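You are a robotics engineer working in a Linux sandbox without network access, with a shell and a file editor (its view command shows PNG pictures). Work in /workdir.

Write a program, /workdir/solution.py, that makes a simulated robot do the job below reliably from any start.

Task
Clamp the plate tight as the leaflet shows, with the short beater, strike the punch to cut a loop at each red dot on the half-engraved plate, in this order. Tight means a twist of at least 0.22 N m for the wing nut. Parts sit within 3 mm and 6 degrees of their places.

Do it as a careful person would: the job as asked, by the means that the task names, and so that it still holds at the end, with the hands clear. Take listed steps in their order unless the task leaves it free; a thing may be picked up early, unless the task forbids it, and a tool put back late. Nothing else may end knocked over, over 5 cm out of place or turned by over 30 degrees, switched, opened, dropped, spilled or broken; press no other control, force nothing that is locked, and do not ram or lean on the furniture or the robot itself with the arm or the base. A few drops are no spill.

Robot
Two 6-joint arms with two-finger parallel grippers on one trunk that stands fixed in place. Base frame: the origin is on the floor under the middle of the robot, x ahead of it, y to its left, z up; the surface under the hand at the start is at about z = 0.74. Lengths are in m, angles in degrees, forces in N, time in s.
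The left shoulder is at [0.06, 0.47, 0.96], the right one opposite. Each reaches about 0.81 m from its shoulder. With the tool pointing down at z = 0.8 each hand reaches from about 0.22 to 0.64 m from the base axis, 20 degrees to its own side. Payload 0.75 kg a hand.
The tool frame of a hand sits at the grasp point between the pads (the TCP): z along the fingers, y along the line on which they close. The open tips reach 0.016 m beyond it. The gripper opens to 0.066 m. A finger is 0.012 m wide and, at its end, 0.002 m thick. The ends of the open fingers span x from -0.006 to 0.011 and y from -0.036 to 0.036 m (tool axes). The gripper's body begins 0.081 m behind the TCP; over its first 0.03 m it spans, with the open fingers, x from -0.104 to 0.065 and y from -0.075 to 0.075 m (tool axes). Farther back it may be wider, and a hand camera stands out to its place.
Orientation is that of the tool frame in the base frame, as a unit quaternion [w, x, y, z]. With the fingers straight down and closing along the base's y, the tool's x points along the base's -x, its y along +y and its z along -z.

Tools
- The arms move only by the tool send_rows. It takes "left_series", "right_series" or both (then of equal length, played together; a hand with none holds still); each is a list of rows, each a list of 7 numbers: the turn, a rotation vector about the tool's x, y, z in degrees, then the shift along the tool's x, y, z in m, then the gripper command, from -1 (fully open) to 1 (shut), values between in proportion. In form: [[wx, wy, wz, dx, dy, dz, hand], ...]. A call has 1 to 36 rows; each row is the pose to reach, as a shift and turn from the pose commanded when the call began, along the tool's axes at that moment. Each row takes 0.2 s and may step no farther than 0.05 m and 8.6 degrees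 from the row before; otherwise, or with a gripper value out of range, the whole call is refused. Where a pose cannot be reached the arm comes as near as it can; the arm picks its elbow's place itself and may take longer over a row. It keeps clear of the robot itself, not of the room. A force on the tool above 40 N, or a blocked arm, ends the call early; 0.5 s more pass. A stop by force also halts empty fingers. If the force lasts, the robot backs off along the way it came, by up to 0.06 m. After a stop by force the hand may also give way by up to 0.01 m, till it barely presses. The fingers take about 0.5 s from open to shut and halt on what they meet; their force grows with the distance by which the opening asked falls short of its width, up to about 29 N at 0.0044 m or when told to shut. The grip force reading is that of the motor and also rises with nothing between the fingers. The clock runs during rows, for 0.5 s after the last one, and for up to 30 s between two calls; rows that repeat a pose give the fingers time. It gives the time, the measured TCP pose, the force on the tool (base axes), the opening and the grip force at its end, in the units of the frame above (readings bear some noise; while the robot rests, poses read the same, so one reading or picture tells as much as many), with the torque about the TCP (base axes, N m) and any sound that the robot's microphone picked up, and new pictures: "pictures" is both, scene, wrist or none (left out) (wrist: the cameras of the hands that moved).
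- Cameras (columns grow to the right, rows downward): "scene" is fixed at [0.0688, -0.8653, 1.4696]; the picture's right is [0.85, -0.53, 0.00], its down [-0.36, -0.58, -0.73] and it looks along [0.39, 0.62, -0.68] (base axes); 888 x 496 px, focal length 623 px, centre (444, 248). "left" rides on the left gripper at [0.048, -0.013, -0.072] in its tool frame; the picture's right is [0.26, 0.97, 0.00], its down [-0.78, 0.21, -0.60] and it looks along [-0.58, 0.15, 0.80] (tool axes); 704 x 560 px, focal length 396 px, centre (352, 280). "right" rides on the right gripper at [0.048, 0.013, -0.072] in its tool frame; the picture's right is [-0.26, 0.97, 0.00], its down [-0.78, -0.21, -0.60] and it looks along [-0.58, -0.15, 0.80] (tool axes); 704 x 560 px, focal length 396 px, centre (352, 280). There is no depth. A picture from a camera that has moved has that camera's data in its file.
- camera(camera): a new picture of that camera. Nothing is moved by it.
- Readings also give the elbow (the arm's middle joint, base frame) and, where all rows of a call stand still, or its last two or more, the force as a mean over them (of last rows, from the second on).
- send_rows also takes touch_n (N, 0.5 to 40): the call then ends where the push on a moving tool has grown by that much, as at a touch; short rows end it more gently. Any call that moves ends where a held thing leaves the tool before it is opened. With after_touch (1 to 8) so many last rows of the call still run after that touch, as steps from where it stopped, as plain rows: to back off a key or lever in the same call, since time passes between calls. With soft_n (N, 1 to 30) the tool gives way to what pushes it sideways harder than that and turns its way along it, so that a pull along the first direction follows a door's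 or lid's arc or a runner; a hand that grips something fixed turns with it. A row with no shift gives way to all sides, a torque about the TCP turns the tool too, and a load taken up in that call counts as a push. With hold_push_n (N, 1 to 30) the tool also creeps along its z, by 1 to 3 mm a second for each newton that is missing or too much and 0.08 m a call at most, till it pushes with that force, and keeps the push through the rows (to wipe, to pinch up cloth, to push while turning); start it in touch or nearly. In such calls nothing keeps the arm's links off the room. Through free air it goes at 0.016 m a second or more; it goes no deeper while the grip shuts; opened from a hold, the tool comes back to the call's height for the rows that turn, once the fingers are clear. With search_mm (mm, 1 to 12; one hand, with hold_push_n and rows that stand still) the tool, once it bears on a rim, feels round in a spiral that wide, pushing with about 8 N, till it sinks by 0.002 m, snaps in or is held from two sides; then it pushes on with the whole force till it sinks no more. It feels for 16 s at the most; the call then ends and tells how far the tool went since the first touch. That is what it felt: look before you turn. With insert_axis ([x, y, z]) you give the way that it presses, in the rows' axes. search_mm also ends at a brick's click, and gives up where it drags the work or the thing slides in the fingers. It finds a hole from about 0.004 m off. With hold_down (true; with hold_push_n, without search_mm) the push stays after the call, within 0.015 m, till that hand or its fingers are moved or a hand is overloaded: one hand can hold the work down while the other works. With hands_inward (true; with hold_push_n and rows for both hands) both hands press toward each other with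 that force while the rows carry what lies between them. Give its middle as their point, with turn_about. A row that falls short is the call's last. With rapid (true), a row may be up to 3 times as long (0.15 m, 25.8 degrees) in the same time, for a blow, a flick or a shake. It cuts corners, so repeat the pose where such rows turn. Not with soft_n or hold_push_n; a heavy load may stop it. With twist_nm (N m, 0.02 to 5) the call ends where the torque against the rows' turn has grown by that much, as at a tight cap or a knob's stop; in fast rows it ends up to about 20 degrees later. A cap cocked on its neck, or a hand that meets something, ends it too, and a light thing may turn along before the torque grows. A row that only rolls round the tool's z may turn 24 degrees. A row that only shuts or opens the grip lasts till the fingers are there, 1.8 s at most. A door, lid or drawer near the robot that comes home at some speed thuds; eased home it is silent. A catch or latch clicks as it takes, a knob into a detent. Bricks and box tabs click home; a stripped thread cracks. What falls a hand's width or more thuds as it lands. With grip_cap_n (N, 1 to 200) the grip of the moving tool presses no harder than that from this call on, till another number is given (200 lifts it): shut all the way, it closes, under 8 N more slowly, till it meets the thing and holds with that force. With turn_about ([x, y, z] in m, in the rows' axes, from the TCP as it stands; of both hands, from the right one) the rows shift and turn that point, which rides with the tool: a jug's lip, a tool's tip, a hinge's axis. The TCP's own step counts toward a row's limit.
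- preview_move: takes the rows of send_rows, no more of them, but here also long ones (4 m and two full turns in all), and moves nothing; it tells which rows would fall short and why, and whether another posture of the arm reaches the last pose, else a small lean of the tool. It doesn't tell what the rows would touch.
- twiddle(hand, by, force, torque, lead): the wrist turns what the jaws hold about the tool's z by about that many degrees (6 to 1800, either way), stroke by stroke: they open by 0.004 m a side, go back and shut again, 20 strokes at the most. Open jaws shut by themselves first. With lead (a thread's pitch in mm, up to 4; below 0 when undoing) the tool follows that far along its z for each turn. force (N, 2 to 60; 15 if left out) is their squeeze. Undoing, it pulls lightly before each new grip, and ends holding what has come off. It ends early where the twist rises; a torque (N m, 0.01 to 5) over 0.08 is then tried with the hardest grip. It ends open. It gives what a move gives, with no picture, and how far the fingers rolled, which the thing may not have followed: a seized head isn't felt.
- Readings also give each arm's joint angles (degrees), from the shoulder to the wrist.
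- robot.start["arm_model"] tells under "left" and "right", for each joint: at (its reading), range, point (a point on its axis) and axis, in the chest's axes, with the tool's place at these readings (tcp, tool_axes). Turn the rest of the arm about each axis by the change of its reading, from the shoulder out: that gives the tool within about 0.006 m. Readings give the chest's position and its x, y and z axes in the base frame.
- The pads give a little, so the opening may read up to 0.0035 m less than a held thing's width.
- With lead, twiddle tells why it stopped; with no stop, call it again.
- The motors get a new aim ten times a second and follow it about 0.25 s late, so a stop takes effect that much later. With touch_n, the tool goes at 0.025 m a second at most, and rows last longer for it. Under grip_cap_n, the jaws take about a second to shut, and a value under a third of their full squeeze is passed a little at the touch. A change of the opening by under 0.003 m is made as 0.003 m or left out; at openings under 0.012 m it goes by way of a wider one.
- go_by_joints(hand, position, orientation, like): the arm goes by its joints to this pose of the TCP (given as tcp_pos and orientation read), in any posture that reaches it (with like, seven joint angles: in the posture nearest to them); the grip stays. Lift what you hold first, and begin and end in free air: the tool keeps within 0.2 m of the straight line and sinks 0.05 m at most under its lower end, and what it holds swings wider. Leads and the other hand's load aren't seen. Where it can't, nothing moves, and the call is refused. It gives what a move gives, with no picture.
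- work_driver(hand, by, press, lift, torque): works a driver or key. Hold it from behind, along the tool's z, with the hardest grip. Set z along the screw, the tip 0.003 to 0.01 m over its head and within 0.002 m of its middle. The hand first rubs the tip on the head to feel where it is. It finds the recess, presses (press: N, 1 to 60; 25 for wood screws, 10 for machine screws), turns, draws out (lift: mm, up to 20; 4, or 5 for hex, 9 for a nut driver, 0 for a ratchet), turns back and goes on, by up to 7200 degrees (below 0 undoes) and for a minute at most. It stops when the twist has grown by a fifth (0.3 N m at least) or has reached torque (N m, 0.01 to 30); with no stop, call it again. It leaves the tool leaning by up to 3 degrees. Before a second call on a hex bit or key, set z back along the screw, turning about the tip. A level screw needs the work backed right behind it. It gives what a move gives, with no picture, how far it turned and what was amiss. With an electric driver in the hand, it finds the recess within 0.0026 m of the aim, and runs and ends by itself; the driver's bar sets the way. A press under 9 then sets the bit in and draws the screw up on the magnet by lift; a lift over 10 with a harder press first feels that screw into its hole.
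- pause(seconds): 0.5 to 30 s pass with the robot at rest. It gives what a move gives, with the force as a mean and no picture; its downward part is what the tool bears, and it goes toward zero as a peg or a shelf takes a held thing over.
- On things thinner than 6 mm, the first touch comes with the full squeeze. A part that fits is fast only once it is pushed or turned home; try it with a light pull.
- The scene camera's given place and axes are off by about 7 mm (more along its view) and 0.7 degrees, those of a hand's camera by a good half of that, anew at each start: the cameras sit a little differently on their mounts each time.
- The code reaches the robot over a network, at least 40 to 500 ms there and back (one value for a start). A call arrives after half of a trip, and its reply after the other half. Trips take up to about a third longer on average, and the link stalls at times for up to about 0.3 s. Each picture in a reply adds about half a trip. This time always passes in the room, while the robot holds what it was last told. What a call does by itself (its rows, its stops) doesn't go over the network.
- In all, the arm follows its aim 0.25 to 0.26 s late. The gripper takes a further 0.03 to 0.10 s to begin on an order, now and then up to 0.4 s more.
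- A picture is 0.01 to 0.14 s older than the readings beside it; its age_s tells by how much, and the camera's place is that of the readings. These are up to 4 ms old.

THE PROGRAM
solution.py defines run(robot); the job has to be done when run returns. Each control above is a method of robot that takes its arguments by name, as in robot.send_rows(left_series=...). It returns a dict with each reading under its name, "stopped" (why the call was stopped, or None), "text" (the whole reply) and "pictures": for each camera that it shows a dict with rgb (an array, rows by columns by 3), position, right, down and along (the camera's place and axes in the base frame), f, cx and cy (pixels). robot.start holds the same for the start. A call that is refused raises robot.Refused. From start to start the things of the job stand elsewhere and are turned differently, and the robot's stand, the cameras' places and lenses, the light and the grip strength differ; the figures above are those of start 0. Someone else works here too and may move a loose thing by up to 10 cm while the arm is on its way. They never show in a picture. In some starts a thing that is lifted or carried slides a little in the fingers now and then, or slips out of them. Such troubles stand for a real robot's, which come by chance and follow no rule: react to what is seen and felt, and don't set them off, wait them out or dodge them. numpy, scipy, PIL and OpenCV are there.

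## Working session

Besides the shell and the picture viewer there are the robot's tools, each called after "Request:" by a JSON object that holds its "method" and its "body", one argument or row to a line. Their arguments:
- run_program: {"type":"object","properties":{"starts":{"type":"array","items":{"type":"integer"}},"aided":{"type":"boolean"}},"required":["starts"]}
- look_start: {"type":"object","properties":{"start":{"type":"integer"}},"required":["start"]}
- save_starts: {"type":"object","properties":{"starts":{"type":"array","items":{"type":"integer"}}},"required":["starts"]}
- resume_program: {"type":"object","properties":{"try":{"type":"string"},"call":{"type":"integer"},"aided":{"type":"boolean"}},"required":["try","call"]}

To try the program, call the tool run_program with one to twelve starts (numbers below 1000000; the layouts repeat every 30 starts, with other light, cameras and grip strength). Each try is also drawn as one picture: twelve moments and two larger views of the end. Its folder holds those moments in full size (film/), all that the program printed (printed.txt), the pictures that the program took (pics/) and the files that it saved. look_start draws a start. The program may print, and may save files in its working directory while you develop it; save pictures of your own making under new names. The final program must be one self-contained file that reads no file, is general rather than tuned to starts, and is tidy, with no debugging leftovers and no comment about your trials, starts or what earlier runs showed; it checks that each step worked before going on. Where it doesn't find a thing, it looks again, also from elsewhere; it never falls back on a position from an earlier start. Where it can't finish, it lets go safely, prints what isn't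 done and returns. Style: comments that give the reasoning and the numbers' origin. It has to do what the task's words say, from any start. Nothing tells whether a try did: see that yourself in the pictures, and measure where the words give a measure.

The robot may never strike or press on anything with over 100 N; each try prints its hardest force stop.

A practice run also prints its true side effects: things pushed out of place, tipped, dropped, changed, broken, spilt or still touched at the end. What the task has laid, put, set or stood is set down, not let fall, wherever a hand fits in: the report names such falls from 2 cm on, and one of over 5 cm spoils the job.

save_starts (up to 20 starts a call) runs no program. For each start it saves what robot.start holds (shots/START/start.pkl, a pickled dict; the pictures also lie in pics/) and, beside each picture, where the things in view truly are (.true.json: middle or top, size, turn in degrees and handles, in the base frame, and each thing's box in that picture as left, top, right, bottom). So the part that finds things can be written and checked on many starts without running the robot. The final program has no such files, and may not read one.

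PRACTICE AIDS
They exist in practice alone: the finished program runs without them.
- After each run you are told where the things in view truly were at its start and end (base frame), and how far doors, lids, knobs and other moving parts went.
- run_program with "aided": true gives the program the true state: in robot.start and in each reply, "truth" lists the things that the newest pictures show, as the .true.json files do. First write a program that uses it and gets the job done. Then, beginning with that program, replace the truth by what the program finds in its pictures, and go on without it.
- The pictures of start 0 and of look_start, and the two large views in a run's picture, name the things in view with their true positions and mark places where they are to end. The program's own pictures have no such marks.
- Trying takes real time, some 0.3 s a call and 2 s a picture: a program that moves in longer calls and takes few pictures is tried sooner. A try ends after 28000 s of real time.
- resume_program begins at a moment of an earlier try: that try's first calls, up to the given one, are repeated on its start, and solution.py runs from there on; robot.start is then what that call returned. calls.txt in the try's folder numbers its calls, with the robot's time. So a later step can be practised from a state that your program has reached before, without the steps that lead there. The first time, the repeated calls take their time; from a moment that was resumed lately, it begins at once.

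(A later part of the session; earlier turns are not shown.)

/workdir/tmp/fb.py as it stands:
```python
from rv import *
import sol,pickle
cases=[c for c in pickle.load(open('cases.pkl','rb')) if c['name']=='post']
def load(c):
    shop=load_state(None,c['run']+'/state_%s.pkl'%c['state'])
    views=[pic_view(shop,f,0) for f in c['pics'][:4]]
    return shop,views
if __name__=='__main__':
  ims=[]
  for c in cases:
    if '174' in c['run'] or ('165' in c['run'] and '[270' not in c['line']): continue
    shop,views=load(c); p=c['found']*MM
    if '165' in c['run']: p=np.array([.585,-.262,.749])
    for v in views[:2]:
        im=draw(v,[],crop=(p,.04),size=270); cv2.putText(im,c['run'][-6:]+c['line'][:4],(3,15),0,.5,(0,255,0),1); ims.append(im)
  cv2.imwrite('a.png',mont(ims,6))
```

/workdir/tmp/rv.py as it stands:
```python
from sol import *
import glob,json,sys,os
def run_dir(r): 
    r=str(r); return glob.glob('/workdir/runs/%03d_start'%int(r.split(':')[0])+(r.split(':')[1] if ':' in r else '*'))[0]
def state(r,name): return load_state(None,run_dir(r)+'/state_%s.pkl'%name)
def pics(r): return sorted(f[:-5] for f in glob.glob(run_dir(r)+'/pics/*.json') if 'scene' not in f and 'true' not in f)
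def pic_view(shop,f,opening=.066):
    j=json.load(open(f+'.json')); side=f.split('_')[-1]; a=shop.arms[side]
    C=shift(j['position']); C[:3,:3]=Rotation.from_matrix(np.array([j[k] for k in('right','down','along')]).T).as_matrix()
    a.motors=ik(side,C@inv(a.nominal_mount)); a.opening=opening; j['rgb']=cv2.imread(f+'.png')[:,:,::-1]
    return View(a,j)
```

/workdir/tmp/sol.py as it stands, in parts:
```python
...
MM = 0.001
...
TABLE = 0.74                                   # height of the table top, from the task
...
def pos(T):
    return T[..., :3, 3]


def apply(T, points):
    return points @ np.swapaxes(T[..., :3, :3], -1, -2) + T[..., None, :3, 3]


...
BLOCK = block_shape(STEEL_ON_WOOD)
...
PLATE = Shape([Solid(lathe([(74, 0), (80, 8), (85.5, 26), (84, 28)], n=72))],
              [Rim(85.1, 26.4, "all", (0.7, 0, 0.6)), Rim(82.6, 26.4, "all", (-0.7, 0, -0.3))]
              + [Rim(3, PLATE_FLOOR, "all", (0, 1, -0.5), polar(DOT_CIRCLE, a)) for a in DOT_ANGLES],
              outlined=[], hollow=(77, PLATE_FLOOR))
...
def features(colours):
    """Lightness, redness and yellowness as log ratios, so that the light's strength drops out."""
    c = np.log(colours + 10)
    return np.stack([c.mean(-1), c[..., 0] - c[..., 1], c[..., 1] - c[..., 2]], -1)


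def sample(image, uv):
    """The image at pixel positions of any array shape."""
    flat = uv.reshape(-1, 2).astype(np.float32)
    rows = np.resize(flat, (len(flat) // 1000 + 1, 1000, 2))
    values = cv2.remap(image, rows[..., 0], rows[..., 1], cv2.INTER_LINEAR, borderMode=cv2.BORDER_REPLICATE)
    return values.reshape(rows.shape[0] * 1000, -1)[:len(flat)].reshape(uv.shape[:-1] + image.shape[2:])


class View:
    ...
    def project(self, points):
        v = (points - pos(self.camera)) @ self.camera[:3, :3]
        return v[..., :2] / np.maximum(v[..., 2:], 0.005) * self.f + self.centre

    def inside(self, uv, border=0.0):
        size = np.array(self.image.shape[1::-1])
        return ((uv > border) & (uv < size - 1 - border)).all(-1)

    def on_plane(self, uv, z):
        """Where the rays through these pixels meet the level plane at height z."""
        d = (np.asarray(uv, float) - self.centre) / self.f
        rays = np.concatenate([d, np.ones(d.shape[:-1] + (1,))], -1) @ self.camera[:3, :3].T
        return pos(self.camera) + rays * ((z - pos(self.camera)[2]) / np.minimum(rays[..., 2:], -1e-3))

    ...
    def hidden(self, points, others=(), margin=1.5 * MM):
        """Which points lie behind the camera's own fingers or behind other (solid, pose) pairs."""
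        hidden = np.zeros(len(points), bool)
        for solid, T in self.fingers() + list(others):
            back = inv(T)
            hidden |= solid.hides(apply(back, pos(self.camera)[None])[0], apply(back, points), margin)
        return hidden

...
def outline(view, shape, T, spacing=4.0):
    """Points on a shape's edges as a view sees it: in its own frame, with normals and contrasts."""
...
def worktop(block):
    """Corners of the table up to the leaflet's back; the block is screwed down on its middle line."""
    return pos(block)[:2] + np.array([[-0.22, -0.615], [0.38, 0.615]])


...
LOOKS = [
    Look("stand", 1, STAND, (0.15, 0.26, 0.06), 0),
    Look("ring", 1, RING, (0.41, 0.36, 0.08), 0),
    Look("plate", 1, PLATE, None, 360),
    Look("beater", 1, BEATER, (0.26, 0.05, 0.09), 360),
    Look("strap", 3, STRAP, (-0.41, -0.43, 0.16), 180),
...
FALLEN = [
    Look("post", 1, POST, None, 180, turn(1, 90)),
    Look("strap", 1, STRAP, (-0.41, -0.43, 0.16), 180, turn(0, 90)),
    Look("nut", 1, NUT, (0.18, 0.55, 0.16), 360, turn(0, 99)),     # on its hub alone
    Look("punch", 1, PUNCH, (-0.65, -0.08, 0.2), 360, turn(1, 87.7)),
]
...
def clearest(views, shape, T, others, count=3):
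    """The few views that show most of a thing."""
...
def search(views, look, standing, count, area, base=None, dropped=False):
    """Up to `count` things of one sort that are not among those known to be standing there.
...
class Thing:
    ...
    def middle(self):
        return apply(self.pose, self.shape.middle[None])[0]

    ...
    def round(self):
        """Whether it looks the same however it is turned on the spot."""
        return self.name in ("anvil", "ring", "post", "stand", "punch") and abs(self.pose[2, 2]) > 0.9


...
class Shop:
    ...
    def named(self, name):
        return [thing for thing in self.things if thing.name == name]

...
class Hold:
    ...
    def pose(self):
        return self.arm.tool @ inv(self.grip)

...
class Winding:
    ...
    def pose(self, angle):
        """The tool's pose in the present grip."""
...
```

View /workdir/tmp/a.png

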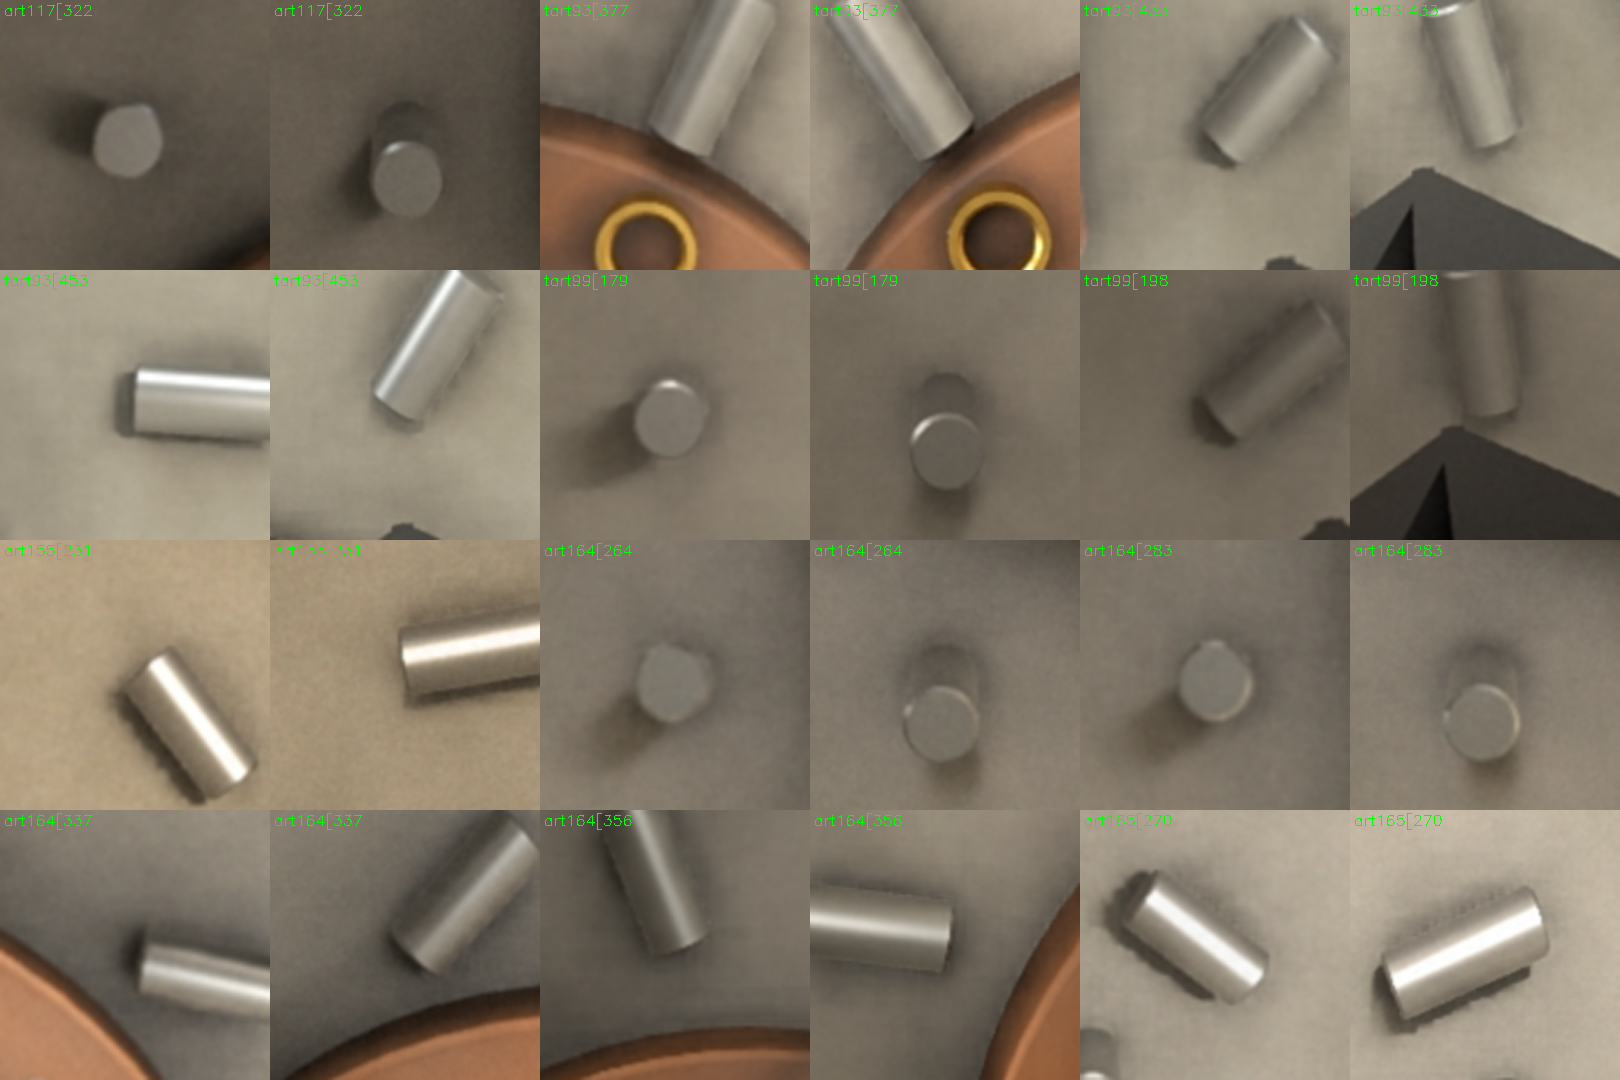

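```bash
cd /workdir/tmp && cat > fc.py <<'E'
from fb import *
def feats(views,look,f,others):
    out=[]
    for v in clearest(views,look.shape,f.pose,others):
        P=apply(f.pose,outline(v,look.shape,f.pose)[0]); vis=(v.inside(v.project(P),4)&~v.hidden(P,others,4*MM)).mean()
        C=apply(f.pose,np.array([[x,y,z] for x in(-4,4) for y in(-4,4) for z in(10,20,30)])*MM)
        ch=np.median(features(sample(v.image,v.project(C)))-v.arm.table_colour,0)[1:]
        out.append('v%.2f c%.2f,%.2f'%(vis,*ch))
    return ' '.join(out)
for c in cases:
    if '165' in c['run'] and c['line'][1:4] not in('270','291','300','390','488'): continue
    if '174' in c['run'] and c['line'][1:4] not in('301','315','325'): continue
    shop,views=load(c); views=views[:2]
    near=np.mean([v.on_plane(v.centre+[0,-100],TABLE) for v in views[:1]],0)
    near=c['found']*MM
    loose=[t for t in shop.named('post') if not t.placed]
    shop.things=[t for t in shop.things if t not in loose]
    standing=shop.standing(); area=np.clip([near[:2]-.2,near[:2]+.2],*worktop(shop.block))
    out=[]; ex=sol.examine
    def spy(views,look,guess,others,dropped):
        f=ex(views,look,guess,others,dropped); out.append((f,look,others)); return f
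    sol.examine=spy
    for look in [l for l in LOOKS+FALLEN if l.name=='post']:
        for base in [None]+[b for b in standing if b[0] in (BLOCK,PLATE)]:
            patch=area if base is None else np.clip(pos(base[1])[:2]+np.array([[-1],[1]])*base[0].radius,*area)
            if (patch[1]-patch[0]).min()>.02: sol.search(views,look,standing,1,patch,base,True)
    sol.examine=ex
    print(c['run'][-12:],c['line'][:4],c['found'].round(),[ (t.middle[:2]*1e3).round() for t in loose])
    for f,look,others in sorted(out,key=lambda x:-x[0].rank)[:4]:
        print('   ',(apply(f.pose,look.shape.middle[None])[0]*1e3).round(),'up' if f.pose[2,2]>.9 else 'LY','m%.2f s%.2f'%(f.match,(f.rank-f.match)/.4),feats(views,look,f,others))
E
timeout 550 python3 fc.py
```

```text
058_start117 [322 [ 380. -144.  740.] [array([ 324., -197.]), array([ 379., -144.])]
    [ 380. -144.  759.] up m0.72 s1.03 v1.00 c-0.03,-0.04 v1.00 c-0.04,-0.05
    [ 325. -197.  760.] up m0.75 s0.84 v1.00 c-0.03,-0.04 v0.78 c-0.04,-0.05
    [ 555. -315.  749.] LY m0.68 s0.51 v0.54 c0.02,0.01
    [521.  -7. 800.] LY m0.50 s0.63 v0.73 c0.22,0.22
/058_start93 [377 [429.  23. 749.] [array([ 495., -357.]), array([ 556., -348.])]
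    [420.  40. 749.] LY m0.54 s0.76 v0.96 c-0.01,-0.03 v0.98 c-0.02,-0.04
    [481. -49. 802.] LY m0.56 s0.54 v0.42 c0.15,0.29 v0.00 c0.08,0.07
    [514. -44. 802.] LY m0.47 s0.59 v1.00 c0.12,0.19
    [ 579. -142.  802.] LY m0.41 s0.65 v0.19 c0.14,0.22
/058_start93 [433 [ 585. -376.  749.] [array([ 556., -348.])]
    [ 570. -363.  749.] LY m0.66 s0.83 v0.85 c-0.01,-0.02 v1.00 c-0.01,-0.03
    [ 508. -179.  802.] LY m0.53 s0.56 v1.00 c0.11,0.20
    [ 497. -197.  780.] LY m0.54 s0.43 v0.58 c0.21,0.12
    [ 517. -199.  780.] LY m0.51 s0.49 v0.98 c0.21,0.12
/058_start93 [453 [ 478. -373.  749.] [array([ 556., -348.])]
    [ 479. -354.  749.] LY m0.71 s0.90 v1.00 c-0.02,-0.03 v1.00 c-0.02,-0.04
    [ 503. -179.  802.] LY m0.53 s0.56 v1.00 c0.09,0.15
    [ 503. -177.  813.] up m0.50 s0.61 v1.00 c0.11,0.20
    [ 556. -188.  779.] LY m0.44 s0.56 v0.76 c0.27,0.21
/058_start99 [179 [ 545. -379.  740.] [array([ 544., -381.]), array([ 618., -104.])]
    [ 545. -380.  760.] up m0.65 s0.70 v1.00 c-0.01,-0.03 v1.00 c-0.01,-0.05
    [ 742. -416.  749.] LY m0.56 s0.42 v0.00 c-0.00,-0.05
    [ 677. -206.  749.] LY m0.53 s0.45 v0.00 c0.00,-0.05
    [ 551. -389.  749.] LY m0.46 s0.53 v1.00 c-0.01,-0.02 v1.00 c0.01,0.02
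/058_start99 [198 [ 568. -418.  749.] [array([ 544., -381.]), array([ 618., -104.])]
    [ 556. -402.  749.] LY m0.66 s0.70 v0.80 c-0.00,-0.01 v1.00 c-0.01,-0.02
    [ 674. -220.  749.] LY m0.64 s0.34 
    [ 501. -578.  749.] LY m0.48 s0.41 v0.42 c0.11,0.06
    [ 548. -391.  760.] up m0.47 s0.32 v1.00 c-0.00,-0.02 v1.00 c-0.01,-0.02
083_start155 [231 [ 493. -390.  749.] [array([ 330., -389.]), array([ 546., -312.]), array([ 487., -386.])]
    [ 546. -315.  759.] up m0.84 s0.92 v1.00 c-0.02,-0.03 v0.60 c-0.02,-0.05
    [ 509. -378.  749.] LY m0.75 s1.03 v1.00 c-0.00,-0.04 v1.00 c-0.01,-0.03
    [ 331. -391.  760.] up m0.85 s0.39 v0.38 c-0.02,0.01
    [ 443. -192.  779.] LY m0.65 s0.62 v0.61 c0.20,0.18
083_start164 [264 [ 465. -500.  740.] [array([345., -21.]), array([ 637., -235.]), array([ 471., -486.])]
    [ 464. -501.  760.] up m0.66 s0.58 v1.00 c-0.02,-0.02 v1.00 c-0.04,-0.04
    [ 652. -320.  749.] LY m0.57 s0.45 v0.00 c-0.01,-0.07
    [ 313. -620.  749.] LY m0.38 s0.67 v1.00 c-0.01,-0.01
    [ 526. -624.  749.] LY m0.34 s0.44 v0.49 c-0.00,-0.00
083_start164 [283 [ 462. -500.  740.] [array([345., -21.]), array([ 637., -235.]), array([ 471., -486.])]
    [ 461. -500.  760.] up m0.62 s0.58 v1.00 c-0.03,-0.02 v1.00 c-0.03,-0.04
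    [ 648. -323.  749.] LY m0.52 s0.47 v0.00 c-0.01,-0.06
    [ 313. -620.  749.] LY m0.37 s0.67 v1.00 c-0.02,-0.00
    [ 610. -465.  749.] LY m0.35 s0.48 v0.65 c0.02,0.05
083_start164 [337 [337. -15. 749.] [array([345., -21.]), array([ 637., -235.])]
    [328.   3. 749.] LY m0.65 s0.89 v1.00 c-0.02,-0.05 v1.00 c-0.04,-0.05
    [529. -58. 801.] LY m0.41 s0.58 v0.19 c0.12,0.24
    [486. -54. 812.] up m0.38 s0.59 v0.40 c0.11,0.23
    [460. 119. 779.] LY m0.39 s0.50 v0.19 c0.24,0.15
083_start164 [356 [359.  82. 749.] [array([345., -21.]), array([ 637., -235.])]
    [521. -89. 801.] LY m0.59 s0.82 v1.00 c0.27,0.25
    [543. -83. 801.] LY m0.58 s0.76 v0.85 c0.25,0.22
    [339.  83. 749.] LY m0.50 s0.87 v1.00 c-0.02,-0.03 v1.00 c-0.02,-0.02
    [480. -85. 801.] LY m0.46 s0.70 v0.56 c0.32,0.32
083_start165 [270 [ 589. -461.  749.] [array([ 559., -305.]), array([ 622., -293.])]
    [ 621. -293.  760.] up m0.82 s0.70 v1.00 c-0.01,-0.01
    [ 587. -270.  748.] LY m0.45 s0.99 v1.00 c-0.00,-0.00 v1.00 c-0.01,-0.03
    [ 624. -304.  749.] LY m0.45 s0.55 v1.00 c0.00,0.03 v0.07 c0.01,-0.00
    [ 573. -274.  760.] up m0.36 s0.43 v1.00 c-0.01,-0.03 v1.00 c-0.01,-0.04
083_start165 [291 [ 779. -528.  749.] [array([ 559., -305.]), array([ 622., -293.])]
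    [ 610. -451.  749.] LY m0.67 s0.45 v0.51 c0.05,0.09 v0.48 c0.05,0.08
    [ 760. -519.  749.] LY m0.67 s0.46 
    [ 771. -330.  760.] up m0.75 s0.24 
    [ 587. -467.  749.] LY m0.42 s0.30 v0.53 c0.05,0.08 v0.49 c0.05,0.07
083_start165 [300 [ 650. -584.  739.] [array([ 559., -305.]), array([ 622., -293.])]
    [ 599. -578.  749.] LY m0.35 s0.28 v0.84 c0.00,0.01
    [ 619. -578.  749.] LY m0.30 s0.30 v1.00 c0.00,0.01
    [ 671. -587.  735.] LY m0.34 s0.17 v1.00 c0.00,0.01 v0.57 c0.01,0.01
    [ 608. -582.  760.] up m0.15 s0.41 v1.00 c0.03,0.05
083_start165 [390 [ 632. -326.  749.] [array([ 559., -305.]), array([ 622., -293.])]
    [ 765. -526.  749.] LY m0.75 s0.47 
    [ 621. -297.  760.] up m0.68 s0.46 v1.00 c0.00,0.01
    [ 624. -310.  749.] LY m0.42 s0.89 v1.00 c0.02,0.04
    [ 585. -278.  749.] LY m0.42 s0.82 v0.78 c0.01,0.05
083_start165 [488 [564.  90. 801.] [array([ 559., -305.]), array([ 622., -293.])]
    [547.  99. 801.] LY m0.62 s0.82 v1.00 c0.27,0.33
    [531. 157. 779.] LY m0.73 s0.48 v0.43 c0.18,0.10
    [548. -18. 812.] up m0.55 s0.66 v1.00 c0.13,0.26
    [544.  74. 802.] LY m0.53 s0.66 v1.00 c0.13,0.25
083_start174 [301 [666. -14. 749.] [array([ 492., -123.]), array([ 631., -244.]), array([ 617., -185.])]
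    [ 619. -188.  760.] up m0.92 s0.94 v1.00 c-0.00,-0.02
    [ 494. -126.  760.] up m0.91 s0.66 v0.37 c0.18,0.10
    [ 623. -198.  749.] LY m0.66 s0.81 v1.00 c-0.01,-0.01
    [558. -39. 795.] LY m0.56 s0.64 v1.00 c0.22,0.31 v0.00 c0.27,0.24
083_start174 [315 [569.  89. 802.] [array([ 492., -123.]), array([ 631., -244.]), array([ 617., -185.])]
    [550. 106. 801.] LY m0.68 s0.68 v0.34 c0.28,0.29 v0.52 c0.29,0.31
    [538.  84. 801.] LY m0.65 s0.63 v0.73 c0.14,0.25 v0.52 c0.12,0.23
    [586.  10. 801.] LY m0.51 s0.74 v1.00 c0.17,0.20
    [502. 113. 801.] LY m0.48 s0.70 v1.00 c0.35,0.43
083_start174 [325 [675. -15. 749.] [array([ 492., -123.]), array([ 631., -244.]), array([ 617., -185.])]
    [ 618. -187.  760.] up m0.96 s0.90 v0.00 c-0.00,-0.02
    [ 494. -125.  760.] up m0.83 s0.85 v0.54 c0.18,0.10
    [ 623. -197.  749.] LY m0.69 s0.81 v0.00 c-0.01,-0.02
    [482. -79. 779.] LY m0.71 s0.54 v0.48 c0.28,0.20
```

```bash
cd /workdir; wc -l src/*; cat build.sh
```

```text
   209 src/10_kin.py
   190 src/20_shapes.py
   222 src/30_vision.py
   253 src/40_arm.py
   120 src/50_calib.py
   231 src/55_search.py
   317 src/60_plan.py
    53 src/65_places.py
   224 src/70_shop.py
   315 src/75_handle.py
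   120 src/78_build.py
   305 src/80_screw.py
   452 src/85_strike.py
    37 src/90_run.py
     5 src/dev_a.py
     5 src/dev_b.py
    19 src/dev_c.py
    24 src/dev_close.py
    16 src/dev_d.py
    25 src/dev_e.py
    13 src/dev_f.py
    20 src/dev_g.py
    17 src/dev_h.py
    14 src/dev_k.py
    20 src/dev_p.py
    23 src/dev_r.py
    33 src/dev_survey.py
    36 src/dev_t.py
    15 src/dev_u.py
   111 src/dev_util.py
  3444 total
#!/bin/bash
# build.sh [dev files...]
cd /workdir; cat src/[0-9]*.py > solution.py
if [ $# -gt 0 ]; then cat src/dev_util.py >> solution.py; for f in "$@"; do cat src/dev_$f.py >> solution.py; done; fi
cat src/[0-9]*.py src/dev_util.py > tmp/sol.py
python3 -m py_compile solution.py && echo built $(wc -l < solution.py)
```

```bash
cd /workdir; cat src/75_handle*
```

```text
# ----------------------------------------------------------------------------------------------
# Taking and putting. The hand's camera sees both the part and its place, so what is corrected
# is the gap between the two, in which the arm's own errors cancel.
# ----------------------------------------------------------------------------------------------

def imagined(arm, tool, opening):
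    """The view that a hand's camera would have from a tool pose; only its geometry is of use."""
    view = copy.copy(arm.view)
    view.tool, view.camera, view.opening = tool, tool @ arm.mount, opening
    return view


def lookout(shop, arm, thing, tool, terrain):
    """A posture a little back from and over a tool pose, with a good view of a thing."""
    best, best_score = None, -np.inf
    opening = arm.opening if arm.hold else MAX_OPENING
    skin = hand_skin(arm, opening)
    others, top = shop.solids(thing.middle, thing), apply(thing.pose, thing.shape.corners)[:, 2].max()
    # A hand that lies nearly level with its camera underneath has to bow to see the table.
    for bow in (0, 25, 45):
        for back, up in itertools.product((0, 0.025, 0.05, 0.08), (0.02, 0.04, 0.07, 0.1, 0.13)):
            q = posture(arm.side, shift(up * EZ) @ tool @ shift(0, 0, -back) @ turn(1, bow), ik(arm.side, tool))
            T = fk(arm.side, q)
            # The hand stays above the thing's top, in case it has been moved under it.
            if terrain.gap(terrain.wide, T[None], skin)[0] > 4 * MM and apply(T, skin)[:, 2].min() > top + 3 * MM:
                view = imagined(arm, T, opening)
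                points = apply(thing.pose, outline(view, thing.shape, thing.pose, 12)[0])
                score = (view.inside(view.project(points), 15) & ~view.hidden(points, others)).mean() - 2 * (back + up)
                if score > best_score:
                    best, best_score = q, score
        if best_score > 0.4:
            break
    if best is None:
        raise Failed(f"there is no room to look at the {thing.name}")
    return best


def refit(shop, views, thing, stray=6, reaches=(22, 14, 8, 5, 3, 3)):
    """Fits a thing that stands on a level top to new views of it."""
    spin = 0.01 if thing.round else stray
    lean = 3 if thing.name == "punch" else 0.5  # it has that much play in its stand
    return fit_shape(views, thing.shape, thing.pose, freedom([stray, stray, 1.5], [lean, lean, spin]),
                     reaches, shop.solids(thing.middle, thing))


class Hold:
    """A thing in a hand. `grip` is the tool's pose in the thing's frame."""

    def __init__(self, shop, arm, thing, kind, grip):
        self.shop, self.arm, self.thing, self.kind, self.grip = shop, arm, thing, kind, grip
        self.skin = np.concatenate([cover(solid, 8 * MM) for solid in thing.shape.solids])
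        self.origin, self.taken = thing.pose, arm.tool      # where it was taken, and the hand's pose then
        self.settled = grip                     # the grip since the thing was last seen to shift

    @property
    def pose(self):
        return self.arm.tool @ inv(self.grip)

    @property
    def load(self):
        """Points of the thing in the tool's frame."""
        return apply(inv(self.grip), self.skin)

    @property
    def firm(self):
        """Whether the thing still keeps the fingers apart; the pads give by up to 3.5 mm."""
        return self.arm.opening > self.kind.width * 0.6 - 2 * MM

    def check(self):
        if not self.firm:
            raise Lost(f"the {self.thing.name} is not in the hand")

    def measure(self, view, pivots=(4, 8, 12, 17, 22)):
        """Sees how the thing sits in the fingers: it can slide along the pads and pivot between them.

        Every picture shows it from the same side, so the fits start from the same grip; one after
        the other they would creep along the line of sight.
        """
        self.check()
        starts = itertools.chain(
            [view.tool @ inv(self.settled), view.tool @ inv(self.grip)],
            (view.tool @ turn(1, sign * a) @ inv(self.grip) for a in pivots for sign in (-1, 1)),
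            (shift(-slide * MM * EZ) @ view.tool @ inv(self.grip) for slide in (5, 10)))
        # The fit turns the thing about its own origin, so the pivot between the pads is moved there.
        A = np.eye(6)
        A[:3, 3:] = np.cross(np.eye(3), pos(view.tool - view.tool @ inv(self.grip))).T
        prior, fits = A.T @ freedom(*self.kind.play, view.tool) @ A, []
        for start in starts:
            fits.append(fit_shape([view], self.kind.held_shape, start, prior, (24, 16, 10, 6, 4, 3, 3)))
            if fits[-1].match > 0.7:
                break
        # Only a clearly better fit is believed over the one that stays near the last grip.
        fit = max(fits, key=lambda fit: fit.match + 0.15 * (fit is fits[0]))
        if fit.match > 0.45:
            self.grip = inv(fit.pose) @ view.tool
            if fit is not fits[0]:
                self.settled = self.grip
        return fit

    def carry(self, pose):
        """Takes the thing to a pose in free air."""
        goal = posture(self.arm.side, pose @ self.grip, self.arm.q, pos(inv(self.grip)))
        self.shop.travel(self.arm, goal)
        self.check()

    def line_up(self, pose, height, tolerance=0.6 * MM):
        return self.arm.line_up(pose @ self.grip, height, pos(inv(self.grip)), tolerance)

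    def above(self, pose):
        """How far the thing is over a pose, where the fingers hold it."""
        return self.arm.tool[2, 3] - (pose @ self.grip)[2, 3]

    def release(self, rise=0.04):
        arm = self.arm
        self.thing.pose = self.pose
        arm.load = 0.0
        arm.relax()
        arm.set_grip(self.kind.loose)
        arm.hold = None
        arm.rise(rise)


def approach(shop, arm, thing, tool, opening, views=()):
    """Brings a hand just over a tool pose at a thing, after a last look at it. Gives that pose as it
    has to be now, or None if the thing is so far off that the plan is upset."""
    terrain = shop.terrain()
    arm.open_to(MAX_OPENING)
    shop.travel(arm, lookout(shop, arm, thing, tool, terrain), terrain)
    view = arm.look()
    fit = refit(shop, [view, *views], thing)
    dbg("take", thing, view, fit)
    if fit.match < 0.45:
        raise Moved(thing)
    change, thing.pose = fit.pose @ inv(thing.pose), fit.pose
    if np.linalg.norm(pos(change @ tool) - pos(tool)) > 7 * MM or abs(heading(change[:3, 0])) > 8:
        return None
    tool = change @ tool
    above, hover = shift(0.03 * EZ) @ tool, arm.dipped(posture(arm.side, tool, arm.q), -7 * MM)
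    arm.open_to(opening)
    arm.follow(arm.line(arm.tool, above) + arm.line(above, fk(arm.side, hover)), 0.012)
    return tool


def take(shop, thing, move, lift=0.03, views=()):
    """Takes a thing as planned. If it does not lie as the plan had it, this gives None."""
    arm, kind = shop.arms[move.side], move.kind
    thing.pose = move.start
    tool = approach(shop, arm, thing, move.start @ move.grip, kind.wide, views)
    if tool is None:
        return None
    # Where the fingers' ends have to be just over the ground, they feel for it.
    ground = shop.terrain(thing)
    gap = ground.gap(ground.tight, tool[None], finger_points(kind.width))[0]
    for attempt in range(3):
        arm.descend(arm.line_up(tool, 7 * MM, tolerance=1.2 * MM), (gap + 2 * MM) * (gap < 3 * MM))
        miss = np.linalg.norm(pos(arm.tool) - pos(tool) + EZ * gap * (gap < 3 * MM))
        dbg("at", untwist(arm.tool @ inv(tool))[3:] * 57, (pos(arm.tool) - pos(tool)) * 1e3, gap * 1e3)
        if miss < (3 + attempt) * MM:
            break
    else:
        raise Lost(f"the fingers do not get round the {thing.name}")
    arm.set_grip(0)
    arm.hold = Hold(shop, arm, thing, kind, inv(thing.pose) @ arm.tool)
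    dbg("width", arm.opening)
    arm.hold.check()
    arm.load = kind.mass
    arm.rise(lift, 0.01)
    dbg("lifted", thing, gravity_torque(arm.side, arm.q, arm.load)[1], gravity_torque(arm.side, arm.q, 0)[1], (arm.motors - arm.command_q)[1:3], arm.force)
    arm.hold.check()
    return arm.hold


def rake(shop, thing, sweep):
    """Sweeps a part along the table with the fingers; it may turn or tumble on the way."""
    arm = shop.arms[sweep.side]
    tool = approach(shop, arm, thing, sweep.tool, RAKE_OPENING)
    if tool is not None:
        arm.descend(arm.line_up(tool, 7 * MM, tolerance=1.5 * MM))
        dbg("hooked", (pos(arm.tool) - pos(tool)) * 1e3, arm.force, arm.look())
        arm.ease(arm.line(tool, shift(sweep.way) @ tool, 0.01), 0.005)
        dbg("raked", (pos(arm.tool) - pos(tool) - sweep.way) * 1e3, arm.force, arm.look())
        arm.rise(0.04)
        thing.pose = shift(sweep.move) @ thing.pose
        shop.find_again(thing)


def set_down(hold, pose, settle=np.eye(4)):
    """Puts a thing down on a level top; `settle` is how it will move once it is let go."""
    arm, thing = hold.arm, hold.thing
    hold.carry(shift(0.02 * EZ) @ pose)
    if hold.kind.exact:
        view = arm.look()
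        fit = hold.measure(view)
        dbg("held", hold.thing, view, fit)
    arm.descend(hold.line_up(pose, 8 * MM, 3 * MM), 2.5 * MM)
    dbg("down", hold.above(pose) * 1e3)
    hold.release()
    thing.pose = shift((pos(thing.pose) - pos(pose)) * [1, 1, 0]) @ settle @ pose
    if hold.kind is not KINDS[thing.name]:      # it may have landed any way round
        hold.shop.find_again(thing)


def put_back(hold):
    """Puts a thing down with the hand as it took it, however it may have turned in the fingers since."""
    pose = hold.taken @ inv(hold.grip)
    low, ground = (apply(T, hold.thing.shape.corners)[:, 2].min() for T in (pose, hold.origin))
    set_down(hold, shift(max(ground - low, 0) * EZ) @ pose)


def align(hold, goal, entry):
    """Brings a thing just over its place (block frame) by sight. Gives that place as this arm sees it,
    and the posture in which the thing enters it."""
    shop, arm, thing = hold.shop, hold.arm, hold.thing
    site, spread = shop.block, inv(freedom([2.5] * 3, [0.5] * 3))
    hold.carry(shift((entry + 0.03) * EZ) @ site @ goal)
    for k in range(4):
        view = arm.look()
        held = hold.measure(view)
        others = shop.solids(hold.pose[:3, 3], thing, block=False) + [(s, hold.pose) for s in thing.shape.solids]
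        fit = fit_shape([view], BLOCK_CLOSE, site, inv(spread), (12, 8, 5, 3, 3), others)
        if fit.match > 0.45:
            site, spread = fit.pose, inv(fit.information)
        spread = spread + inv(freedom([0.4] * 3, [0.1] * 3))
        before = arm.q
        landing = hold.line_up(shift(max(entry - MM, 0) * EZ) @ site @ goal, (7 if entry else 11) * MM)
        dbg("align", thing, view, held, fit, pos(inv(shop.block) @ site) * 1e3, pos(inv(hold.grip)) * 1e3)
        if k and abs(arm.q - before).max() < 0.6:
            break
    return site @ goal, landing


def press_to(hold, seat, depth):
    """Pushes a thing down till it is no more than `depth` over its seat, feeling round if it catches."""
    arm, radius = hold.arm, 1.5 * MM
    for _ in range(8):
        before = hold.above(seat)
        dbg("press", before * 1e3, depth * 1e3, hold.arm.force, (pos(hold.pose) - pos(seat))[:2] * 1e3)
        if before < depth or radius > 5 * MM:
            break
        arm.stir(radius)
        sunk = before - hold.above(seat)
        if sunk < 0.2 * MM:
            radius += MM
        elif hold.above(seat) > depth:          # it is on its way in, and the push is kept up
            arm.ease([arm.dipped(arm.aim, sunk + 0.5 * MM)], 0.003)
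    return hold.above(seat) < depth


def insert(hold, goal, entry):
    """Puts a thing into its place; `entry` is the height over that at which it could catch on a rim."""
    arm = hold.arm
    # What the camera judges worst is how far away the thing is, so later tries are made nearer and farther.
    for farther in np.array([0, 0, 1.5, -1.5, 3, -3]) * MM:
        ahead = inv(hold.shop.block)[:3, :3] @ unit(pos(hold.pose - arm.tool @ arm.mount) * [1, 1, 0])
        seat, landing = align(hold, shift(farther * ahead) @ goal, entry)
        # 5 mm of overtravel press with 5 to 15 N, depending on the arm's reach.
        arm.descend(landing, np.clip(entry, 2.5 * MM, 5 * MM))
        entered = not entry or press_to(hold, seat, max(entry - 2.8 * MM, 2.2 * MM))
        # A nut slides the last bit by itself; more pushing would only cock it in the fingers.
        enough = (4.2 if hold.thing.name == "nut" else 1.2) * MM
        while entry and entered and hold.above(seat) > enough:
            before = hold.above(seat)
            down = min(before + 3 * MM, 8 * MM)
            arm.drive(arm.q, arm.line(arm.tool, shift(0, 0, -down) @ arm.tool, 0.004), 0.003)
            entered = press_to(hold, seat, max(before - 2 * MM, 2.8 * MM, enough))
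            if before < 3.5 * MM:
                break
        if entered:
            dbg("seat", hold.above(seat) * 1e3, arm.force)
            return hold.release()
        arm.rise(entry + 0.01 - hold.above(seat), 0.006)
        hold.settled = hold.grip
        if angle_between(hold.grip[:3, 2], (inv(hold.origin) @ hold.taken)[:3, 2]) > 12:
            break                               # it has turned so far that a new grip is better
    raise Lost(f"the {hold.thing.name} does not go into its place")


# What else a strap or a nut can do on its stud: swing round, or sit cocked on the tip.
ON_A_STUD = [*turn(2, [20, -20, 40, -40, 60, -60, 90]),
             *(shift(6 * MM * EZ) @ turn(axis, a) for a in (15, -15, 30, -30) for axis in (0, 1))]


def inspect(shop, arm, thing, play, near=True):
    """Sees how a thing sits on the block, by fitting both to the same views; gives its pose there.

    `play`: mm by which its place lets it stray sideways; `near`: whether the hand is over it already.
    """
    arm.open_to(MAX_OPENING)
    pose, seen = thing.pose, 0
    prior = freedom([play, play, 3], [3, 3, 0.01 if thing.round else 5])
    for swing in [None] * near + [0, 60, -60]:
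        for view in [arm.look()] if swing is None else shop.peek(arm, thing.middle, 0.2, swing, 10):
            site = fit_shape([view], BLOCK_CLOSE, shop.block, freedom([2] * 3, [0.4] * 3), (10, 7, 5, 3, 3),
                             shop.solids(thing.middle, block=False))
            error = site.pose @ inv(shop.block) if site.match > 0.4 else np.eye(4)
            fits = []
            for guess in [np.eye(4)] + ON_A_STUD * (thing.name in ("strap", "nut") and not seen):
                fits.append(fit_shape([view], thing.shape, error @ pose @ guess, prior, (14, 9, 6, 4, 3, 3),
                                      shop.solids(thing.middle, thing)))
                if fits[-1].match > 0.65:
                    break
            fit = max(fits, key=lambda fit: fit.match + 0.1 * (fit is fits[0]))
            spread = np.sqrt(np.diag(inv(fit.information)))
            dbg("inspect", thing, view, fit, site, spread * ([1e3] * 3 + [57] * 3))
            if fit.match > 0.45:
                pose, prior, seen = inv(error) @ fit.pose, fit.information, seen + 1
                if spread[:3].max() < 1.1 * MM and spread[5] < np.radians(2):
                    thing.pose = pose
                    return inv(shop.block) @ pose
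    if seen < 2:
        raise Lost(f"the {thing.name} is not seen in its place")
    thing.pose = pose
    return inv(shop.block) @ pose
```

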